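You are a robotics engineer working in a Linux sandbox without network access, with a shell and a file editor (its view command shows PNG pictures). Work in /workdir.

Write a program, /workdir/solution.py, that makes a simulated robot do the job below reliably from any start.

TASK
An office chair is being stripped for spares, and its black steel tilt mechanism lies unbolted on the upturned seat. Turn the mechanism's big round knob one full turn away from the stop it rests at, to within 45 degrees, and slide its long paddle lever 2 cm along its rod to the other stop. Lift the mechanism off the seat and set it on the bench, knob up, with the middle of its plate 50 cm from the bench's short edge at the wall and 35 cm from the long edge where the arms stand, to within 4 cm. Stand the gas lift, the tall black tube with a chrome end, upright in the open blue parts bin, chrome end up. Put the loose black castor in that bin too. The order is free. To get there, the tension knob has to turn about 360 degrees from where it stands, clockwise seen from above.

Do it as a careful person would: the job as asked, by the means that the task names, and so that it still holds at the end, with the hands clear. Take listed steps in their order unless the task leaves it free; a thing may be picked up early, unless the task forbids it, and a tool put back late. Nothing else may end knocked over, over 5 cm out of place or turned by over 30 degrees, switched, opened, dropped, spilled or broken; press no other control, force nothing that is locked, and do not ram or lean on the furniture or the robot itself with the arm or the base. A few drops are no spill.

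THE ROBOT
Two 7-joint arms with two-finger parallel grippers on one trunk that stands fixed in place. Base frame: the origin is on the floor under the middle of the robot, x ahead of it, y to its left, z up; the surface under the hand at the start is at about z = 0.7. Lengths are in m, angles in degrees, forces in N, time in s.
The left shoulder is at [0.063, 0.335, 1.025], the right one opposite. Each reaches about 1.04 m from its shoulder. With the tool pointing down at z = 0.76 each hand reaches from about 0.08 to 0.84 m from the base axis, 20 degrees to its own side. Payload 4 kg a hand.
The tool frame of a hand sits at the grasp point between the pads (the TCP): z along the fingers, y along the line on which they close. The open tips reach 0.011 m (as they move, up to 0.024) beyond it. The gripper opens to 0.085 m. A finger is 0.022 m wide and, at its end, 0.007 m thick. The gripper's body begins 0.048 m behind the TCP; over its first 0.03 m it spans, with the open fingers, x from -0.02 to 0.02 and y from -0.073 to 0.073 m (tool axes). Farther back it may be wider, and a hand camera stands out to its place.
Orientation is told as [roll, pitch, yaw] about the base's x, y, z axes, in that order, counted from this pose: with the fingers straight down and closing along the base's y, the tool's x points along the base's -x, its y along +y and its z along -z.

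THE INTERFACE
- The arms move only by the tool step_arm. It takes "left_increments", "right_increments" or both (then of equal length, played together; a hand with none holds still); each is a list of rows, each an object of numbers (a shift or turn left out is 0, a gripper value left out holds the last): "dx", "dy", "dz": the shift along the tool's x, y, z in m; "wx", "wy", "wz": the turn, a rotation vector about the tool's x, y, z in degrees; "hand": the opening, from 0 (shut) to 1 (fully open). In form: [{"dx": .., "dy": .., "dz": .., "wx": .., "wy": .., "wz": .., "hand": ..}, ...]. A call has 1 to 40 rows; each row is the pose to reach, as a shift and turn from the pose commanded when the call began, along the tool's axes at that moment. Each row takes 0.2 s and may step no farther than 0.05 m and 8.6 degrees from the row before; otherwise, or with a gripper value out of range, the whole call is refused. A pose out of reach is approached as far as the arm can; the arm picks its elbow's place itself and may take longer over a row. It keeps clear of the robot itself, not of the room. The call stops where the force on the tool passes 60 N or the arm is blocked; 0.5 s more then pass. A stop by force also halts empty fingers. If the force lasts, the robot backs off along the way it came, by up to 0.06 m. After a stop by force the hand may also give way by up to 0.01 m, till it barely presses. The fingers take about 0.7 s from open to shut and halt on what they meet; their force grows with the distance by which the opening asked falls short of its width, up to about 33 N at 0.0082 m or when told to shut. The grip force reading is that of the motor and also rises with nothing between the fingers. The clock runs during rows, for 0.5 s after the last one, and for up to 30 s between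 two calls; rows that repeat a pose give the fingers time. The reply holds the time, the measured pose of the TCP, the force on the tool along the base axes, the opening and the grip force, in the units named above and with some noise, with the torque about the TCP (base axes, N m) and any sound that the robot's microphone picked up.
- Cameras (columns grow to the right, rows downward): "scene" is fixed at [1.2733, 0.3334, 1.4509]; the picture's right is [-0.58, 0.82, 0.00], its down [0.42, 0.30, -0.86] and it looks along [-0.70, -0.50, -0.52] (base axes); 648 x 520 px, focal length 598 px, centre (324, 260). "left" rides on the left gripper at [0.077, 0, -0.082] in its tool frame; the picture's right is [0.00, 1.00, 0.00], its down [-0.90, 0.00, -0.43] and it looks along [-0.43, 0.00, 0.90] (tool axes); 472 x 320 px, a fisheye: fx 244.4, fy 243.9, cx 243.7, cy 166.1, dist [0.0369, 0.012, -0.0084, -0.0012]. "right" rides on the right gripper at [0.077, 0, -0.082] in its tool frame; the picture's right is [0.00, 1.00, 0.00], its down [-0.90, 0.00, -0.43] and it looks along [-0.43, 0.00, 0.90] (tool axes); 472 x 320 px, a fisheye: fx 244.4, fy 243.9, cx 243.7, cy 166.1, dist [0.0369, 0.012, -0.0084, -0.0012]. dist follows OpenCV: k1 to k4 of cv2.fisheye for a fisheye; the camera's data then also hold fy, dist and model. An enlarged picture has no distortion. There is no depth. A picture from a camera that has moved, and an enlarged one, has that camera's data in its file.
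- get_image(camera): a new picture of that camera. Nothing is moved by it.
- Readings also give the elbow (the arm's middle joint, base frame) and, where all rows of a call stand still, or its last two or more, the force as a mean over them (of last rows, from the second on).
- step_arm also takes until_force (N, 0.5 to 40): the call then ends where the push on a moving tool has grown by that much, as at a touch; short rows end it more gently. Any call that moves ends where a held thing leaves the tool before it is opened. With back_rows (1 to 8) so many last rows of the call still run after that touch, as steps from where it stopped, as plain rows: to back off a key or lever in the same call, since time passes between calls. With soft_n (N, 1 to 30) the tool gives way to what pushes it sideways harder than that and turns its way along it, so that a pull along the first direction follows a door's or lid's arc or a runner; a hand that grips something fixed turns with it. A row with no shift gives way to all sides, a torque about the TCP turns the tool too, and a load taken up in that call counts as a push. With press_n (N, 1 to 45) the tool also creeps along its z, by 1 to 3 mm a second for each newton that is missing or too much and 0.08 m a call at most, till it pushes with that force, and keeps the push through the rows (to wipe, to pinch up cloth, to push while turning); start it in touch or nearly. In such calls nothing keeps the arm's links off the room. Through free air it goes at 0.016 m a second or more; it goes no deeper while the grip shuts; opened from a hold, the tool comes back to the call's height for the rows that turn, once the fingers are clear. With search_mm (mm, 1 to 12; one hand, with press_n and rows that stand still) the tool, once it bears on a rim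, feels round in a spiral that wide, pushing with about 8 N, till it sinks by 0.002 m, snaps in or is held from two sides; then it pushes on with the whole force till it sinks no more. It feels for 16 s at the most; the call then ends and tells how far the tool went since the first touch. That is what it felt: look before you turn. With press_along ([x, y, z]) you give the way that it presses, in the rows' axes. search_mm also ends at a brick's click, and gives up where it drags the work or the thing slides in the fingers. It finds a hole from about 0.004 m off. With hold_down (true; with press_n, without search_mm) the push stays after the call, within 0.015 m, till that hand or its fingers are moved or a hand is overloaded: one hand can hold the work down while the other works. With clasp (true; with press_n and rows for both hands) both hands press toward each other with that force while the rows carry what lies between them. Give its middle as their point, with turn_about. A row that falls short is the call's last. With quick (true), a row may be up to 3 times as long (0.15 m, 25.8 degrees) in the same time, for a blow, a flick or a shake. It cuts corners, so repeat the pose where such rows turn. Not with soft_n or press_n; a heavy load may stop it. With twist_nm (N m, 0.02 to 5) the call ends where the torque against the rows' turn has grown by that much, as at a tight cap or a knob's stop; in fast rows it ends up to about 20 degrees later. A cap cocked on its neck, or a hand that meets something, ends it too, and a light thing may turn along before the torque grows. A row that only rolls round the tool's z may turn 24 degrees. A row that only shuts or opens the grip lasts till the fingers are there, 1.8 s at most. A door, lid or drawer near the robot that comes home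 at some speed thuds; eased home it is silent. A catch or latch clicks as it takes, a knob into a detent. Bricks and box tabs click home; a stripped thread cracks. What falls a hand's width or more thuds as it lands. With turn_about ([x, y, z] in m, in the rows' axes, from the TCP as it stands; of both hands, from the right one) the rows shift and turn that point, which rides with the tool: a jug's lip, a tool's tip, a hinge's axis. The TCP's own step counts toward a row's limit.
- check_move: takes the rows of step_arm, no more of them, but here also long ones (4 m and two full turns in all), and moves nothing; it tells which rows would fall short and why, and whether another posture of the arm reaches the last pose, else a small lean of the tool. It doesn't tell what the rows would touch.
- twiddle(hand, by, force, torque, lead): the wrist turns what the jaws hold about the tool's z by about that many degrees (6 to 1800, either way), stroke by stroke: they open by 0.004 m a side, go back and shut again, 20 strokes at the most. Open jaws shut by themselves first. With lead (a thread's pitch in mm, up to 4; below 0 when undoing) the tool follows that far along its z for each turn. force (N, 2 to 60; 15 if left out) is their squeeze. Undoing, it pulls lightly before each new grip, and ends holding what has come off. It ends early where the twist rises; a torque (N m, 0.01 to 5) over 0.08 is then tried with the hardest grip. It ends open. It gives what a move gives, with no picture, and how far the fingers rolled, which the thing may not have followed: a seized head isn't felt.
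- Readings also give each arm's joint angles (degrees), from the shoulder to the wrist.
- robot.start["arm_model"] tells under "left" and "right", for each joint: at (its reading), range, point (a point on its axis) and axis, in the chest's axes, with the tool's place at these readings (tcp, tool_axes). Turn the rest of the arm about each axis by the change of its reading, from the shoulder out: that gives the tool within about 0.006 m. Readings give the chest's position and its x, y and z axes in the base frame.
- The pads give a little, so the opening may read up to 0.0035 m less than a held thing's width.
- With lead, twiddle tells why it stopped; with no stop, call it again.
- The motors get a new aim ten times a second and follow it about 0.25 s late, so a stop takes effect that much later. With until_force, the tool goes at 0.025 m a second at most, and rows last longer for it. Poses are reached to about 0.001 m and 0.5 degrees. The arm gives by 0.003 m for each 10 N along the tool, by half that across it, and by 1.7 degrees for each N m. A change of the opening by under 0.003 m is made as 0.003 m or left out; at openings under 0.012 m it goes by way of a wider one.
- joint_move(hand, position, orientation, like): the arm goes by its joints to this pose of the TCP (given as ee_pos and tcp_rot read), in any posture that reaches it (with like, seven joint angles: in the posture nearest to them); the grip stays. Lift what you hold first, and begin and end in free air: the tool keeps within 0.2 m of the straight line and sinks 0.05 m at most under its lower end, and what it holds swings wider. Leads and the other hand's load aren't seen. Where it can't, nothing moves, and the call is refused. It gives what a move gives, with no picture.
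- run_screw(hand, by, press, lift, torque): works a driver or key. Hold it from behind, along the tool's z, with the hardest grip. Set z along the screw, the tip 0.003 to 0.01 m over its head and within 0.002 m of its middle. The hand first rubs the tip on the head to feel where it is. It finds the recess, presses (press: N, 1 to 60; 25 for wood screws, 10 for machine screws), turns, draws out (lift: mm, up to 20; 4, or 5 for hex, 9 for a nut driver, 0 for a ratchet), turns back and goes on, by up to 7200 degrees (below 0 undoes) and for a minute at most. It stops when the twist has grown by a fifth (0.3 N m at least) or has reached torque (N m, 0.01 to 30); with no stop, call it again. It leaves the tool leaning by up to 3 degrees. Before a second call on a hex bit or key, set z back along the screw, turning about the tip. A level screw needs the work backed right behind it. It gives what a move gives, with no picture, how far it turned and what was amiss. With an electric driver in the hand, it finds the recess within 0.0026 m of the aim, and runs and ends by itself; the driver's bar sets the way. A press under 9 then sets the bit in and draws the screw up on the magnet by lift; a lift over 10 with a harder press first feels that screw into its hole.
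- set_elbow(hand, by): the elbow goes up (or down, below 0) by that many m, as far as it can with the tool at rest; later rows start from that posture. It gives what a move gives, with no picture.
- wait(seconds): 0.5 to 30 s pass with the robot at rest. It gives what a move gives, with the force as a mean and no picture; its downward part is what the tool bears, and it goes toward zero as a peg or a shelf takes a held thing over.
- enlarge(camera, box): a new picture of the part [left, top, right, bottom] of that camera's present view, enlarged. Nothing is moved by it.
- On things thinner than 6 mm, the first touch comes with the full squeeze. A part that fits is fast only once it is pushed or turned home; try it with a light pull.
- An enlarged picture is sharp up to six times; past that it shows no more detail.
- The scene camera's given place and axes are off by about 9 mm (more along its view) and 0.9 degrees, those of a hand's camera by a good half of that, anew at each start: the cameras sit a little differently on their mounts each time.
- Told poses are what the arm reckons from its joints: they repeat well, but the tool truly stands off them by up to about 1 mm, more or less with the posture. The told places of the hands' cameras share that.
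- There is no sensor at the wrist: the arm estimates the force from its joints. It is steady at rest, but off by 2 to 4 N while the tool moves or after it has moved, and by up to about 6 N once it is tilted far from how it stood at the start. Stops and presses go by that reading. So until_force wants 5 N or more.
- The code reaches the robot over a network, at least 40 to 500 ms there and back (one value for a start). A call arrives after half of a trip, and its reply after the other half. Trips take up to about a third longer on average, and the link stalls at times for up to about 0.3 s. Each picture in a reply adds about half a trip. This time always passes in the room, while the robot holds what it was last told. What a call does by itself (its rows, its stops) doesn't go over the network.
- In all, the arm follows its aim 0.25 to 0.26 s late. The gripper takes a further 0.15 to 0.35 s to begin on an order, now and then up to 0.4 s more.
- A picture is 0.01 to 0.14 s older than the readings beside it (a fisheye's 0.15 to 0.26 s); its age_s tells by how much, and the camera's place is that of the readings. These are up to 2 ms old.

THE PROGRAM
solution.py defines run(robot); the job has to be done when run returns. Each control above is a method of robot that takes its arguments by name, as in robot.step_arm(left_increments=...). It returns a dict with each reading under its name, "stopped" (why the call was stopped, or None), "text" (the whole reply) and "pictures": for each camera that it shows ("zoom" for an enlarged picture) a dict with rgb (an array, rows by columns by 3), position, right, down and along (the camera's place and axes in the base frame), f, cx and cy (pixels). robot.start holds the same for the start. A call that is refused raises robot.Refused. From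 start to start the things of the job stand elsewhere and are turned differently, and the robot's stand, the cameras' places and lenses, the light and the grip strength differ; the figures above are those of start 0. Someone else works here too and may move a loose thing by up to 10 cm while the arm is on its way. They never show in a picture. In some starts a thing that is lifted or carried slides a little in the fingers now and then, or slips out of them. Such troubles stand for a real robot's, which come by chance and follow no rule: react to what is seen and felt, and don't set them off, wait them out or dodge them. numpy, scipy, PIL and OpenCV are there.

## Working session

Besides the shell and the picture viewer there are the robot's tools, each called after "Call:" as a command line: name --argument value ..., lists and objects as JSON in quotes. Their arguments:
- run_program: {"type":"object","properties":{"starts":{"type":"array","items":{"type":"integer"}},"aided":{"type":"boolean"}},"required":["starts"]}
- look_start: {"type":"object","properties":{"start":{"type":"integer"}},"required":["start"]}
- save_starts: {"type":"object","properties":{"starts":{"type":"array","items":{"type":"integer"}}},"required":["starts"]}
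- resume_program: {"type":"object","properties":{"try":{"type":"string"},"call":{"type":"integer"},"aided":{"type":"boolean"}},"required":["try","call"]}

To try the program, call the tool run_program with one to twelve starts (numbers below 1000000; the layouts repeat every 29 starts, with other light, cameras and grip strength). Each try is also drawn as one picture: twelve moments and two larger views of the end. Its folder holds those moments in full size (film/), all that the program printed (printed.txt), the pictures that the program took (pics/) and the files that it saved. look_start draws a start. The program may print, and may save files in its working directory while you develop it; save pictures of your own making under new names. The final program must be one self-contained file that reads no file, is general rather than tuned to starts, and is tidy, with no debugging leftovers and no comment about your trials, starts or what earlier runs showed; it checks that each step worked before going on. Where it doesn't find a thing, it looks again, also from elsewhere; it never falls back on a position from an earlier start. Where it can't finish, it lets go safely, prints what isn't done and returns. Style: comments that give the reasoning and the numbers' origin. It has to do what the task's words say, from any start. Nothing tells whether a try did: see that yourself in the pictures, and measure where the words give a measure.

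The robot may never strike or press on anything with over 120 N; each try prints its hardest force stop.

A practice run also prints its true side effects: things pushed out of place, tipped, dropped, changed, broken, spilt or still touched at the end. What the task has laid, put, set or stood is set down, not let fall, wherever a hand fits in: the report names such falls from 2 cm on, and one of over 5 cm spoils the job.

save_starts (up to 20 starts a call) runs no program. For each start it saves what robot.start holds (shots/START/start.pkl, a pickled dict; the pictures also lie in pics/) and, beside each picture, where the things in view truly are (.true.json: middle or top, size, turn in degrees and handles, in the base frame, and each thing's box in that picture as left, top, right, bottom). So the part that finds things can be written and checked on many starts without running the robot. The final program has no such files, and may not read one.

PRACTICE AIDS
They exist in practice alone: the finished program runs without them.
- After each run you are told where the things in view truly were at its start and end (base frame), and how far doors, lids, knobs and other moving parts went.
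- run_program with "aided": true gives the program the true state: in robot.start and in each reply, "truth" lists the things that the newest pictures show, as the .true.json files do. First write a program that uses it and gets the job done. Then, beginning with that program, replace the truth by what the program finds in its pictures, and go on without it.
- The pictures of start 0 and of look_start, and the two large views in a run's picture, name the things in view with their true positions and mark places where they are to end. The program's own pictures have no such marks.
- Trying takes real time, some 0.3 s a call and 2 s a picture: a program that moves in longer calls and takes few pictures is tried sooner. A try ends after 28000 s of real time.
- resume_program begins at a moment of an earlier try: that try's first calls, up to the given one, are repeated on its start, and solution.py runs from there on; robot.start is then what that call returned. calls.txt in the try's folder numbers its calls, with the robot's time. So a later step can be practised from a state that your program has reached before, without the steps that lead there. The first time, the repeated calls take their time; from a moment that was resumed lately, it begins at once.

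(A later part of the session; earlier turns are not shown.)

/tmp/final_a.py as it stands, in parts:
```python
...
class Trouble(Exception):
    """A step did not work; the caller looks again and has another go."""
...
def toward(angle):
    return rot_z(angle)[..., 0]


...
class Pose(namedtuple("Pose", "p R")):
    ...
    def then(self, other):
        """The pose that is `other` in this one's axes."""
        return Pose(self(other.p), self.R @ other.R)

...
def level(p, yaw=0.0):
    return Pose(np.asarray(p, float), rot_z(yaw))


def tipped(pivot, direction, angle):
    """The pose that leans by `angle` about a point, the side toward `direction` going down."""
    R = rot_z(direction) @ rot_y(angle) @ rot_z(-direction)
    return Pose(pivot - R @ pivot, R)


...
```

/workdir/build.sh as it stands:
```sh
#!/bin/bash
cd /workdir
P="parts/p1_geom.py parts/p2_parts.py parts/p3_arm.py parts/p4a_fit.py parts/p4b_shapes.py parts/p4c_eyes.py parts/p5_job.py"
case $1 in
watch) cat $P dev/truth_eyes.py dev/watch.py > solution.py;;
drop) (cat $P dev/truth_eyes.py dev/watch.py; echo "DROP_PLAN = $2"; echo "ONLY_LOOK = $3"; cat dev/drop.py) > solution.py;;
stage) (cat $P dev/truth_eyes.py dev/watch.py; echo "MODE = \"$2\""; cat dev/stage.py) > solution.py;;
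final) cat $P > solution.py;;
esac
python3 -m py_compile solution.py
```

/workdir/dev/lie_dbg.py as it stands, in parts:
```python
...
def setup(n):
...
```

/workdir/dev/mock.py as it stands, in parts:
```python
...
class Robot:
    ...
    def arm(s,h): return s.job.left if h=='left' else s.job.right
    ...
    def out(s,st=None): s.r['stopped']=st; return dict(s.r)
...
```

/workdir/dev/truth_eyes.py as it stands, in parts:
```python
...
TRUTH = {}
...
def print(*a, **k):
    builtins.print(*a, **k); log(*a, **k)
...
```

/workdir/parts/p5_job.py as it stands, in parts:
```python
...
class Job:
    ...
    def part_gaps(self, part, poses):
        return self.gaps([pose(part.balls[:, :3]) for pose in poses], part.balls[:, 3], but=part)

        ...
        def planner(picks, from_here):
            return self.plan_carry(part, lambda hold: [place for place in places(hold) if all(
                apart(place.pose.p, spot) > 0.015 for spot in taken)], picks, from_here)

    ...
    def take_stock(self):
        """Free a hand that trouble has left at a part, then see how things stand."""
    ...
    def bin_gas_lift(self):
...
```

```bash
cd /workdir; ./build.sh stage move; cat dev/summ.py; cat dev/watch.py
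```

```text
"""Summary of watch runs: summ.py glob"""
import sys,re,glob,numpy as np
from collections import defaultdict
E=defaultdict(list)
for d in sorted(sum([glob.glob(g) for g in sys.argv[1:]],[])):
    L=open(d+'/log.txt').read().split('\n'); out=[]; fits=[]; goal=''; tr={}
    for l in L:
        if l.startswith('      fit'): fits.append(l)
        if 'GOAL' in l: goal+=l.strip()[6:]
        if l.startswith('        truth'): tr.update(eval(l[14:]))
        m=re.match(r'    FIND (.*) any=(\d) n=(\d) (.*?) cpu',l)
        if m:
            e=re.match(r'e \[(.*)\] (\S+)',m[4])
            if not e: out.append(l.strip()+' '+fits[-1].split()[-8 if 0 else 0]+' '+re.search(r'p\d+\S+',fits[-1])[0] if fits else l)
            else:
                v=[float(x) for x in e[1].split()]+[float(e[2])]; sc=re.search(r'score (\S+) seen (\S+)',fits[-1]); tag=re.search(r'p\d+\S+',fits[-1])[0]
                E[m[1],m[2],m[3]].append(v+[float(sc[1]),float(sc[2])])
                if np.hypot(*v[:2])>13 or abs(v[3])>7: out.append(l.strip()+' '+tag+' '+sc[0])
            s=re.search(r'slide (\S+)/(\S+)',l)
            if s and s[2]!='None' and abs(float(s[1])-float(s[2]))>0.003: out.append('LEVER '+s[0])
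            fits=[]
        elif l and not l.startswith((' ','STEP','END','All done')): out.append(l[:170])
    steps=''.join({'bin_castor':'c','move_mechanism':'m','slide_lever':'l','turn_knob':'k','bin_gas_lift':'g','survey':''}[l.split()[1]] for l in L if l.startswith('STEP'))
    print(d[5:],steps,goal,L[-2],{k:tr[k] for k in ('knob',) if k in tr})
    for o in out: print('     ',o)
np.set_printoptions(precision=2,suppress=True,linewidth=200)
for k,v in sorted(E.items()):
    v=np.array(v); print(k,len(v),'mean',v[:,:4].mean(0),'sd',v[:,:4].std(0),'score min/5%',v[:,4].min(),np.percentile(v[:,4],5).round(2),'seen',v[:,5].min())


# ---- dev only: log what the eyes find against the truth, keep pictures
_view, _find, _bf, _lever, _corner = Eyes.view, Eyes.find, best_fit, Eyes.read_lever, Eyes.bench_corner
_k = [0]
def w_view(self, arm, box=None):
    v = _view(self, arm, box); _k[0] += 1
    pic = self.link.readings['pictures'][arm.side if box is None else 'zoom']
    v.tag = f'p{_k[0]:03d}_{arm.side}' + ('Z' if box else '')
    pickle.dump(dict(pic=pic, truth=dict(TRUTH), mount=tuple(self.mounts[arm]), clear=v.clear > 0.5, where={k: tuple(p) for k, p in self.where.items()}, slide=self.slide,
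                     readings={k: x for k, x in self.link.readings.items() if k not in ('pictures', 'truth')}), open(v.tag + '.pkl', 'wb'))
    return v
def err(part, pose):
    try: t = truth_pose(part)
    except KeyError: return f'at {pose.p.round(3)} {pose.yaw:.0f}'
    if t is None: return 'truth-tipped'
    return f"e {((pose.p - t.p) * 1000).round().astype(int)} {0 if part is GAS_LIFT else wrap(pose.yaw - t.yaw):.0f}"
_cur = [None]
def best_fit(view, shape, spots, within, turn, before, *a, **k):
    m = _bf(view, shape, spots, within, turn, before, *a, **k)
    log(f'      fit {_cur[0].name} {view.tag} n{len(spots)} score {m.score:.2f} seen {m.seen:.2f}', err(_cur[0], m.pose))
    return m
def w_find(self, part, views, anywhere=True):
    _cur[0] = part; t0 = time.process_time(); r = _find(self, part, views, anywhere)
    log(f'    FIND {part.name} any={int(anywhere)} n={len(views)}', err(part, self.where[part.name]) if r else 'NONE', f'cpu {time.process_time() - t0:.1f}',
        f"slide {self.slide:.4f}/{TRUTH.get('tilt lock lever', {}).get('now')}" if part is MECHANISM else '')
    return r
def w_corner(view, near=None):
    c = _corner(view, near)
    if c and 'assembly bench' in TRUTH:
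        log('    GOAL e', ((c(GOAL) - (np.array(TRUTH['assembly bench']['top']) + [-0.04, 0.15, 0])) * 1000).round())
    else: log('    GOAL', c and c(GOAL))
    return c
Eyes.view, Eyes.find, Eyes.bench_corner = w_view, w_find, staticmethod(w_corner)
for _n in ('bin_castor', 'move_mechanism', 'slide_lever', 'turn_knob', 'bin_gas_lift', 'survey'):
    def _w(self, _f=getattr(Job, _n), _n=_n):
        log('STEP', _n, f'cpu {time.process_time():.0f} knob {self.knob_turned:.0f}'); return _f(self)
    setattr(Job, _n, _w)
_run = run
def run(robot):
    for t in robot.start.get('truth') or []: TRUTH[t['name']] = t
    _run(robot); log(f'END cpu {time.process_time():.0f}')
```

Call:
run_program --starts '[11,12,14,16,17,20]' --aided true

```text
start 11: the program ran to its end; ended at 552 s after 202 calls; force stops 0; side effects: none; picture: runs/024_start11/film.png
truly, at the start (base frame, m): tension knob middle [0.874, -0.122, 0.823], turned to 0.0 degrees (shut 0.0, open 720.0); tilt lock lever middle [0.676, -0.212, 0.776], slid to 0.0 (shut 0.0, open 0.02); tilt mechanism middle [0.874, -0.177, 0.792], turned -90.0 degrees; assembly bench top [0.638, 0.2, 0.7], turned -90.0 degrees; spare gas lift middle [0.308, -0.366, 0.872], turned -149.0 degrees; blue parts bin middle [0.425, -0.221, 0.762], turned -81.0 degrees; spare castor middle [0.406, 0.153, 0.727], turned -90.0 degrees; valve button of the spare gas lift middle [0.308, -0.366, 1.049], slid to -0.0 (shut 0.0, open 0.003); spare castor wheel middle [0.438, 0.15, 0.727], turned to 0.0 degrees (shut 0.0, open 360.0)
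truly, at the end (base frame, m): tension knob middle [0.58, 0.395, 0.764], turned to 363.9 degrees (shut 0.0, open 720.0); tilt lock lever middle [0.46, 0.19, 0.721], slid to 0.02 (shut 0.0, open 0.02); tilt mechanism middle [0.613, 0.351, 0.733], turned -53.0 degrees; assembly bench top [0.638, 0.2, 0.7], turned -90.0 degrees; spare gas lift middle [0.371, -0.216, 0.876], turned -141.0 degrees; blue parts bin middle [0.425, -0.221, 0.762], turned -81.0 degrees; spare castor middle [0.445, -0.196, 0.731], turned 179.0 degrees; valve button of the spare gas lift middle [0.371, -0.216, 1.052], slid to -0.0 (shut 0.0, open 0.003)
truly, parts that move: tension knob turns from 0 (shut) to 720 (open) degrees: 0 at the start, 0 to 364 on the way, 363.9 at the end; tilt lock lever slides from 0 (shut) to 20 (open) mm: 0 at the start, 0 to 20 on the way, 20 at the end; valve button of the spare gas lift slides from 0 (shut) to 3 (open) mm: -0 at the start, -0 to -0 on the way, -0 at the end; spare castor wheel turns from 0 (shut) to 360 (open) degrees: 0 at the start, -0.3 to 0 on the way, -0.3 at the end
falsified castor [ 0.08  -0.031  0.   ]
falsified bin [0.069 0.036 0.   ]
falsified tilt mechanism [0.02  0.029 0.   ]
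falsified gas lift [-0.032  0.073  0.   ]
All done.

start 12: the program ran to its end; ended at 434 s after 174 calls; force stops 0; side effects: none; picture: runs/024_start12/film.png
truly, at the start (base frame, m): tension knob middle [0.824, -0.172, 0.823], turned to 0.0 degrees (shut 0.0, open 720.0); tilt lock lever middle [0.626, -0.262, 0.776], slid to 0.0 (shut 0.0, open 0.02); tilt mechanism middle [0.824, -0.227, 0.792], turned -90.0 degrees; assembly bench top [0.588, 0.15, 0.7], turned -90.0 degrees; spare gas lift middle [0.344, -0.406, 0.872], turned 23.0 degrees; blue parts bin middle [0.386, -0.18, 0.762], turned -96.0 degrees; spare castor middle [0.356, 0.103, 0.727], turned -90.0 degrees; valve button of the spare gas lift middle [0.344, -0.406, 1.049], slid to -0.0 (shut 0.0, open 0.003); spare castor wheel middle [0.388, 0.1, 0.727], turned to 0.0 degrees (shut 0.0, open 360.0)
truly, at the end (base frame, m): tension knob middle [0.505, 0.328, 0.764], turned to 364.1 degrees (shut 0.0, open 720.0); tilt lock lever middle [0.511, 0.091, 0.721], slid to 0.02 (shut 0.0, open 0.02); tilt mechanism middle [0.556, 0.308, 0.733], turned -21.0 degrees; assembly bench top [0.588, 0.15, 0.7], turned -90.0 degrees; spare gas lift middle [0.333, -0.151, 0.876], turned 37.0 degrees; blue parts bin middle [0.386, -0.18, 0.762], turned -96.0 degrees; spare castor middle [0.407, -0.193, 0.731], turned -14.0 degrees; valve button of the spare gas lift middle [0.333, -0.151, 1.052], slid to -0.0 (shut 0.0, open 0.003)
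truly, parts that move: tension knob turns from 0 (shut) to 720 (open) degrees: 0 at the start, 0 to 364.1 on the way, 364.1 at the end; tilt lock lever slides from 0 (shut) to 20 (open) mm: 0 at the start, 0 to 20 on the way, 20 at the end; valve button of the spare gas lift slides from 0 (shut) to 3 (open) mm: -0 at the start, -0 to -0 on the way, -0 at the end; spare castor wheel turns from 0 (shut) to 360 (open) degrees: 0 at the start, -1.7 to 0 on the way, -1.3 at the end
falsified castor [ 0.092 -0.035  0.   ]
falsified bin [-0.053 -0.074  0.   ]
falsified tilt mechanism [0.019 0.031 0.   ]
falsified gas lift [ 0.06  -0.079  0.   ]
All done.

start 14: the program ran to its end; ended at 496 s after 190 calls; force stops 0; side effects: none; picture: runs/024_start14/film.png
truly, at the start (base frame, m): tension knob middle [0.874, -0.121, 0.823], turned to 0.0 degrees (shut 0.0, open 720.0); tilt lock lever middle [0.676, -0.212, 0.776], slid to 0.0 (shut 0.0, open 0.02); tilt mechanism middle [0.874, -0.177, 0.792], turned -90.0 degrees; assembly bench top [0.638, 0.2, 0.7], turned -90.0 degrees; spare gas lift middle [0.512, -0.286, 0.872], turned -55.0 degrees; blue parts bin middle [0.414, -0.088, 0.762], turned -179.0 degrees; spare castor middle [0.406, 0.153, 0.727], turned -90.0 degrees; valve button of the spare gas lift middle [0.512, -0.286, 1.049], slid to -0.0 (shut 0.0, open 0.003)
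truly, at the end (base frame, m): tension knob middle [0.555, 0.37, 0.764], turned to 358.1 degrees (shut 0.0, open 720.0); tilt lock lever middle [0.563, 0.133, 0.721], slid to 0.02 (shut 0.0, open 0.02); tilt mechanism middle [0.607, 0.351, 0.733], turned -21.0 degrees; assembly bench top [0.638, 0.2, 0.7], turned -90.0 degrees; spare gas lift middle [0.44, -0.036, 0.876], turned -45.0 degrees; blue parts bin middle [0.414, -0.088, 0.762], turned -179.0 degrees; spare castor middle [0.402, -0.103, 0.731], turned -100.0 degrees; valve button of the spare gas lift middle [0.44, -0.036, 1.052], slid to -0.0 (shut 0.0, open 0.003)
truly, parts that move: tension knob turns from 0 (shut) to 720 (open) degrees: 0 at the start, 0 to 358.1 on the way, 358.1 at the end; tilt lock lever slides from 0 (shut) to 20 (open) mm: 0 at the start, 0 to 20 on the way, 20 at the end; valve button of the spare gas lift slides from 0 (shut) to 3 (open) mm: -0 at the start, -0 to -0 on the way, -0 at the end; spare castor wheel turns from 0 (shut) to 360 (open) degrees: 0 at the start, -0.2 to 0 on the way, -0.2 at the end
falsified castor [ 0.045 -0.029  0.   ]
falsified bin [0.051 0.061 0.   ]
Trying to put the castor in the bin: there is no free way to carry the castor
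falsified tilt mechanism [-0.021 -0.023  0.   ]
falsified gas lift [ 0.039 -0.034  0.   ]
All done.

start 16: the program ran to its end; ended at 477 s after 164 calls; force stops 0; side effects: none; picture: runs/024_start16/film.png
truly, at the start (base frame, m): tension knob middle [0.874, -0.172, 0.823], turned to 0.0 degrees (shut 0.0, open 720.0); tilt lock lever middle [0.676, -0.262, 0.776], slid to 0.0 (shut 0.0, open 0.02); tilt mechanism middle [0.874, -0.227, 0.792], turned -90.0 degrees; assembly bench top [0.638, 0.15, 0.7], turned -90.0 degrees; spare gas lift middle [0.401, -0.375, 0.872], turned 60.0 degrees; blue parts bin middle [0.353, -0.117, 0.762], turned -146.0 degrees; spare castor middle [0.406, 0.103, 0.727], turned -90.0 degrees; valve button of the spare gas lift middle [0.401, -0.375, 1.049], slid to -0.0 (shut 0.0, open 0.003); spare castor wheel middle [0.438, 0.1, 0.727], turned to 0.0 degrees (shut 0.0, open 360.0)
truly, at the end (base frame, m): tension knob middle [0.534, 0.315, 0.764], turned to 357.0 degrees (shut 0.0, open 720.0); tilt lock lever middle [0.53, 0.078, 0.721], slid to 0.02 (shut 0.0, open 0.02); tilt mechanism middle [0.585, 0.293, 0.733], turned -23.0 degrees; assembly bench top [0.638, 0.15, 0.7], turned -90.0 degrees; spare gas lift middle [0.406, -0.164, 0.876], turned 64.0 degrees; blue parts bin middle [0.353, -0.117, 0.762], turned -146.0 degrees; spare castor middle [0.335, -0.122, 0.731], turned -28.0 degrees; valve button of the spare gas lift middle [0.406, -0.164, 1.052], slid to -0.0 (shut 0.0, open 0.003)
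truly, parts that move: tension knob turns from 0 (shut) to 720 (open) degrees: 0 at the start, 0 to 357 on the way, 357 at the end; tilt lock lever slides from 0 (shut) to 20 (open) mm: 0 at the start, 0 to 20 on the way, 20 at the end; valve button of the spare gas lift slides from 0 (shut) to 3 (open) mm: -0 at the start, -0 to -0 on the way, -0 at the end; spare castor wheel turns from 0 (shut) to 360 (open) degrees: 0 at the start, -0.1 to 0.8 on the way, 0.8 at the end
falsified castor [-0.076  0.003  0.   ]
falsified bin [ 0.017 -0.081  0.   ]
falsified tilt mechanism [-0.03   0.005  0.   ]
falsified gas lift [-0.067  0.035  0.   ]
All done.

start 17: the program ran to its end; ended at 499 s after 197 calls; force stops 0; side effects: none; picture: runs/024_start17/film.png
truly, at the start (base frame, m): tension knob middle [0.874, -0.121, 0.823], turned to 0.0 degrees (shut 0.0, open 720.0); tilt lock lever middle [0.676, -0.212, 0.776], slid to 0.0 (shut 0.0, open 0.02); tilt mechanism middle [0.874, -0.177, 0.792], turned -90.0 degrees; assembly bench top [0.638, 0.2, 0.7], turned -90.0 degrees; spare gas lift middle [0.533, -0.421, 0.872], turned 13.0 degrees; blue parts bin middle [0.432, -0.034, 0.762], turned -161.0 degrees; spare castor middle [0.406, 0.153, 0.727], turned -90.0 degrees; spare castor wheel middle [0.437, 0.15, 0.727], turned to 0.0 degrees (shut 0.0, open 360.0)
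truly, at the end (base frame, m): tension knob middle [0.563, 0.376, 0.764], turned to 361.2 degrees (shut 0.0, open 720.0); tilt lock lever middle [0.573, 0.139, 0.721], slid to 0.02 (shut 0.0, open 0.02); tilt mechanism middle [0.614, 0.357, 0.733], turned -20.0 degrees; assembly bench top [0.638, 0.2, 0.7], turned -90.0 degrees; spare gas lift middle [0.428, -0.097, 0.876], turned 22.0 degrees; blue parts bin middle [0.432, -0.034, 0.762], turned -161.0 degrees; spare castor middle [0.419, -0.03, 0.731], turned -60.0 degrees; valve button of the spare gas lift middle [0.428, -0.097, 1.052], slid to -0.0 (shut 0.0, open 0.003)
truly, parts that move: tension knob turns from 0 (shut) to 720 (open) degrees: 0 at the start, 0 to 361.2 on the way, 361.2 at the end; tilt lock lever slides from 0 (shut) to 20 (open) mm: 0 at the start, 0 to 20 on the way, 20 at the end; spare castor wheel turns from 0 (shut) to 360 (open) degrees: 0 at the start, -0.2 to 0.4 on the way, 0.4 at the end; valve button of the spare gas lift slides from 0 (shut) to 3 (open) mm: -0 at the start, -0 to -0 on the way, -0 at the end
falsified castor [ 0.072 -0.047  0.   ]
falsified bin [-0.083  0.022  0.   ]
falsified tilt mechanism [ 0.022 -0.027  0.   ]
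falsified gas lift [ 0.051 -0.03   0.   ]
All done.

start 20: the program ran to its end; ended at 604 s after 198 calls; force stops 0; side effects: none; picture: runs/024_start20/film.png
truly, at the start (base frame, m): tension knob middle [0.874, -0.122, 0.823], turned to 0.0 degrees (shut 0.0, open 720.0); tilt lock lever middle [0.676, -0.212, 0.776], slid to 0.0 (shut 0.0, open 0.02); tilt mechanism middle [0.874, -0.177, 0.792], turned -90.0 degrees; assembly bench top [0.638, 0.2, 0.7], turned -90.0 degrees; spare gas lift middle [0.393, -0.251, 0.872], turned -176.0 degrees; blue parts bin middle [0.344, -0.067, 0.762], turned 102.0 degrees; spare castor middle [0.406, 0.153, 0.727], turned -90.0 degrees; valve button of the spare gas lift middle [0.393, -0.251, 1.049], slid to -0.0 (shut 0.0, open 0.003); spare castor wheel middle [0.438, 0.15, 0.727], turned to 0.0 degrees (shut 0.0, open 360.0)
truly, at the end (base frame, m): tension knob middle [0.555, 0.379, 0.764], turned to 361.1 degrees (shut 0.0, open 720.0); tilt lock lever middle [0.535, 0.143, 0.721], slid to 0.02 (shut 0.0, open 0.02); tilt mechanism middle [0.604, 0.353, 0.733], turned -27.0 degrees; assembly bench top [0.638, 0.2, 0.7], turned -90.0 degrees; spare gas lift middle [0.285, -0.1, 0.876], turned 177.0 degrees; blue parts bin middle [0.344, -0.067, 0.762], turned 102.0 degrees; spare castor middle [0.347, -0.059, 0.731], turned -135.0 degrees; valve button of the spare gas lift middle [0.285, -0.1, 1.052], slid to -0.0 (shut 0.0, open 0.003)
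truly, parts that move: tension knob turns from 0 (shut) to 720 (open) degrees: 0 at the start, 0 to 361.2 on the way, 361.1 at the end; tilt lock lever slides from 0 (shut) to 20 (open) mm: 0 at the start, 0 to 20 on the way, 20 at the end; valve button of the spare gas lift slides from 0 (shut) to 3 (open) mm: -0 at the start, -0 to -0 on the way, -0 at the end; spare castor wheel turns from 0 (shut) to 360 (open) degrees: 0 at the start, -2.8 to 0 on the way, -2.8 at the end
falsified castor [ 0.066 -0.057  0.   ]
falsified bin [-0.006  0.097  0.   ]
Trying to put the castor in the bin: there is no free way to carry the castor
falsified tilt mechanism [0.007 0.034 0.   ]
falsified gas lift [-0.014  0.093  0.   ]
All done.
```

```bash
cd /workdir; cat dev/slips.py; ls runs | sed 's/_.*//' | uniq -c | tr '\n' ' '; ./py dev/slips.py 2>&1 | tail -70
```

```text
import sys,re,glob
for d in sorted(sum([glob.glob(g) for g in sys.argv[1:]],[])):
    try: L=open(d+'/log.txt').read().split('\n')
    except: continue
    t0=None; out=[]; n={}
    for i,l in enumerate(L):
        m=re.match(r'\s+(\d+)\s+([\d.]+) (\w+) (\w) \[(.*?)\].* w ([\d.]+) ([\d.]+) q \[.*?\] ?(.*)',l)
        if not m: continue
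        t=float(m[2]); z=float(m[5].split(',')[2]); w=float(m[6]); f=float(m[7])
        if m[3]=='step_' and f>15 and w>0.01 and (t0 is None): t0,z0,w0=t,z,w
        elif t0 is not None and 'left the tool' in m[8]:
            out.append(f'w{w0:.3f} f{f:.0f} dt{t-t0:.1f} dz{z-z0:.3f}'); t0=None
        elif t0 is not None and f<5: t0=None
    if out: print(d[5:],out)
      1 002       1 004       1 005       1 006       1 007       1 008       2 009       6 010       1 011       8 012       8 013       2 014      12 015      12 016       1 017      10 018       6 019       8 020      12 021       2 022       6 023       6 024 
```

```bash
cd /workdir; ls runs/021_start102; for d in runs/021_*; do echo $d; cat $d/printed.txt | cut -c1-150; done
```

```text
calls.txt
film
film.png
pics
printed.txt
solution.py
runs/021_start100
All done.
runs/021_start101
All done.
runs/021_start102
Trying to stand the gas lift in the bin: the right arm stopped short: stopped (right hand): the held thing left the tool; the commanded pose is now th
Trying to stand the gas lift in the bin: the right arm stopped short: stopped (right hand): the held thing left the tool; the commanded pose is now th
All done.
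runs/021_start103
All done.
runs/021_start104
Trying to set the tilt mechanism at its place on the bench: the left arm stopped short: stopped (left hand): the held thing left the tool; the command
All done.
runs/021_start105
Trying to set the tilt mechanism at its place on the bench: the left arm stopped short: stopped (left hand): the held thing left the tool; the command
All done.
runs/021_start106
Trying to put the castor in the bin: what the right hand holds is sliding out
Trying to put the castor in the bin: what the right hand holds is sliding out
Trying to put the castor in the bin: what the right hand holds is sliding out
Trying to stand the gas lift in the bin: the right arm stopped short: stopped (right hand): the held thing left the tool; the commanded pose is now th
All done.
runs/021_start107
All done.
runs/021_start108
All done.
runs/021_start109
Trying to set the tilt mechanism at its place on the bench: the right arm stopped short: stopped (right hand): the held thing left the tool; the comma
Trying to set the tilt mechanism at its place on the bench: the right arm stopped short: stopped (right hand): the held thing left the tool; the comma
Trying to stand the gas lift in the bin: the right arm stopped short: stopped (right hand): the held thing left the tool; the commanded pose is now th
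All done.
runs/021_start110
All done.
runs/021_start111
Trying to stand the gas lift in the bin: the right arm stopped short: stopped (right hand): the held thing left the tool; the commanded pose is now th
All done.
```

```bash
cd /workdir; ./py dev/slips.py 'runs/01[5-9]*' 'runs/02*' | tail -50; head -5 runs/021_start102/calls.txt | cut -c1-250
```

```text
015_start41 ['w0.026 f26 dt3.1 dz0.180']
015_start43 ['w0.057 f2 dt16.4 dz0.067', 'w0.026 f27 dt1.9 dz0.092']
015_start48 ['w0.026 f28 dt1.7 dz0.114']
015_start50 ['w0.057 f21 dt2.1 dz0.036']
016_start55 ['w0.056 f2 dt7.1 dz0.123', 'w0.026 f26 dt1.8 dz0.090']
016_start56 ['w0.057 f2 dt14.2 dz0.073', 'w0.026 f27 dt3.2 dz0.183']
016_start59 ['w0.056 f22 dt7.7 dz0.123']
016_start61 ['w0.057 f20 dt1.9 dz0.043', 'w0.057 f27 dt18.3 dz-0.024']
016_start76 ['w0.056 f2 dt23.5 dz0.125']
018_start71 ['w0.026 f33 dt1.5 dz0.093']
019_start65 ['w0.057 f2 dt4.0 dz0.052']
019_start66 ['w0.057 f0 dt31.5 dz0.072', 'w0.026 f28 dt1.7 dz0.096', 'w0.026 f26 dt3.3 dz0.184']
019_start68 ['w0.057 f2 dt6.7 dz0.122']
020_start41 ['w0.049 f32 dt1.4 dz0.100']
020_start43 ['w0.057 f1 dt7.3 dz0.121', 'w0.049 f2 dt3.2 dz0.167']
020_start48 ['w0.057 f28 dt2.9 dz0.041']
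020_start56 ['w0.057 f14 dt12.4 dz0.117']
020_start66 ['w0.057 f1 dt15.7 dz0.086']
022_start106 ['w0.057 f2 dt9.5 dz0.126']
1 4.3 s joint_move
2 6.2 s joint_move
3 7.5 s wait
4 7.8 s get_image
5 8.2 s get_image
```

```bash
cd /workdir; ./build.sh watch; cat > dev/lie_dbg2.py <<'E'
import sys,numpy as np,time
sys.path.insert(0,'/workdir/dev')
from lie_dbg import *
G=S.GAS_LIFT
for n in map(int,sys.argv[1:]):
    R,job=setup(n); g=R.W['gas lift']; c=np.array(S.TRUTH['assembly bench']['top']); out=[]
    for d in range(0,360,20):
        lie=S.tipped(g.p+0.025*S.toward(d),d,90).then(S.level(g.p,d))
        com=lie([0,0,0.19])
        if com[0]<c[0]-0.39 or com[1]<c[1]-0.65: out.append('off'); continue
        R.W['gas lift']=lie; job.take_stock(); job.in_hand=G
        gap=job.part_gaps(G,[lie])[0]
        if gap<0: out.append('hit'); job.in_hand=None; continue
        got=[]
        def fake(part,grasps,planner):
            job.in_hand=part
            p=planner([(a,gr) for a in job.arms for gr in grasps],False); got.append(p); raise S.Trouble('ok')
        job.take=fake
        try: job.bin_gas_lift()
        except S.Trouble as e: out.append(f'{d}:g{gap*1000:.0f}:'+(f'{got[0].arm.side[0]}{got[0].grasp.hold.p[2]:.2f}' if got else 'NO'))
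        job.in_hand=None
    print(n,' '.join(out),flush=True)
E
export OMP_NUM_THREADS=1; (timeout 550 ./py dev/lie_dbg2.py 0 2 4 6 8 10 > /tmp/l0.txt 2>&1 & timeout 550 ./py dev/lie_dbg2.py 1 3 5 7 9 11 > /tmp/l1.txt 2>&1; wait); cat /tmp/l0.txt /tmp/l1.txt
```

```text
0 hit hit hit hit hit hit hit off off off off off off off off off off 340:g29:NO
2 hit hit hit hit hit hit hit hit 160:g13:NO 180:g9:NO 200:g31:NO off off off off off off hit
4 hit hit hit hit hit hit hit hit hit off off off off off off off off off
6 hit hit hit hit hit hit hit off off off off off off off off off 320:g119:NO 340:g13:NO
8 hit hit hit hit hit hit hit hit off off off 220:g22:NO off off off off 320:g65:NO hit
10 hit hit hit hit hit hit hit hit hit hit hit off off off off off off hit
1 hit hit hit hit hit hit hit hit hit hit hit off off off off off off hit
3 hit hit hit hit hit hit hit 140:g42:NO hit hit off off off off off off off off
5 hit hit hit hit hit hit hit hit hit hit hit 220:g54:NO off off off off hit hit
7 0:g20:NO hit hit hit hit 100:g40:NO off off off off off off off off off off off off
9 hit hit hit hit 80:g8:NO hit hit hit hit hit hit hit 240:g17:r0.19 off off 300:g89:r0.19 hit hit
11 0:g28:NO hit hit hit hit hit off off off off off off off off off off off 340:g45:NO
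```

```bash
cd /workdir; ./build.sh watch
```

```text
(no output)
```

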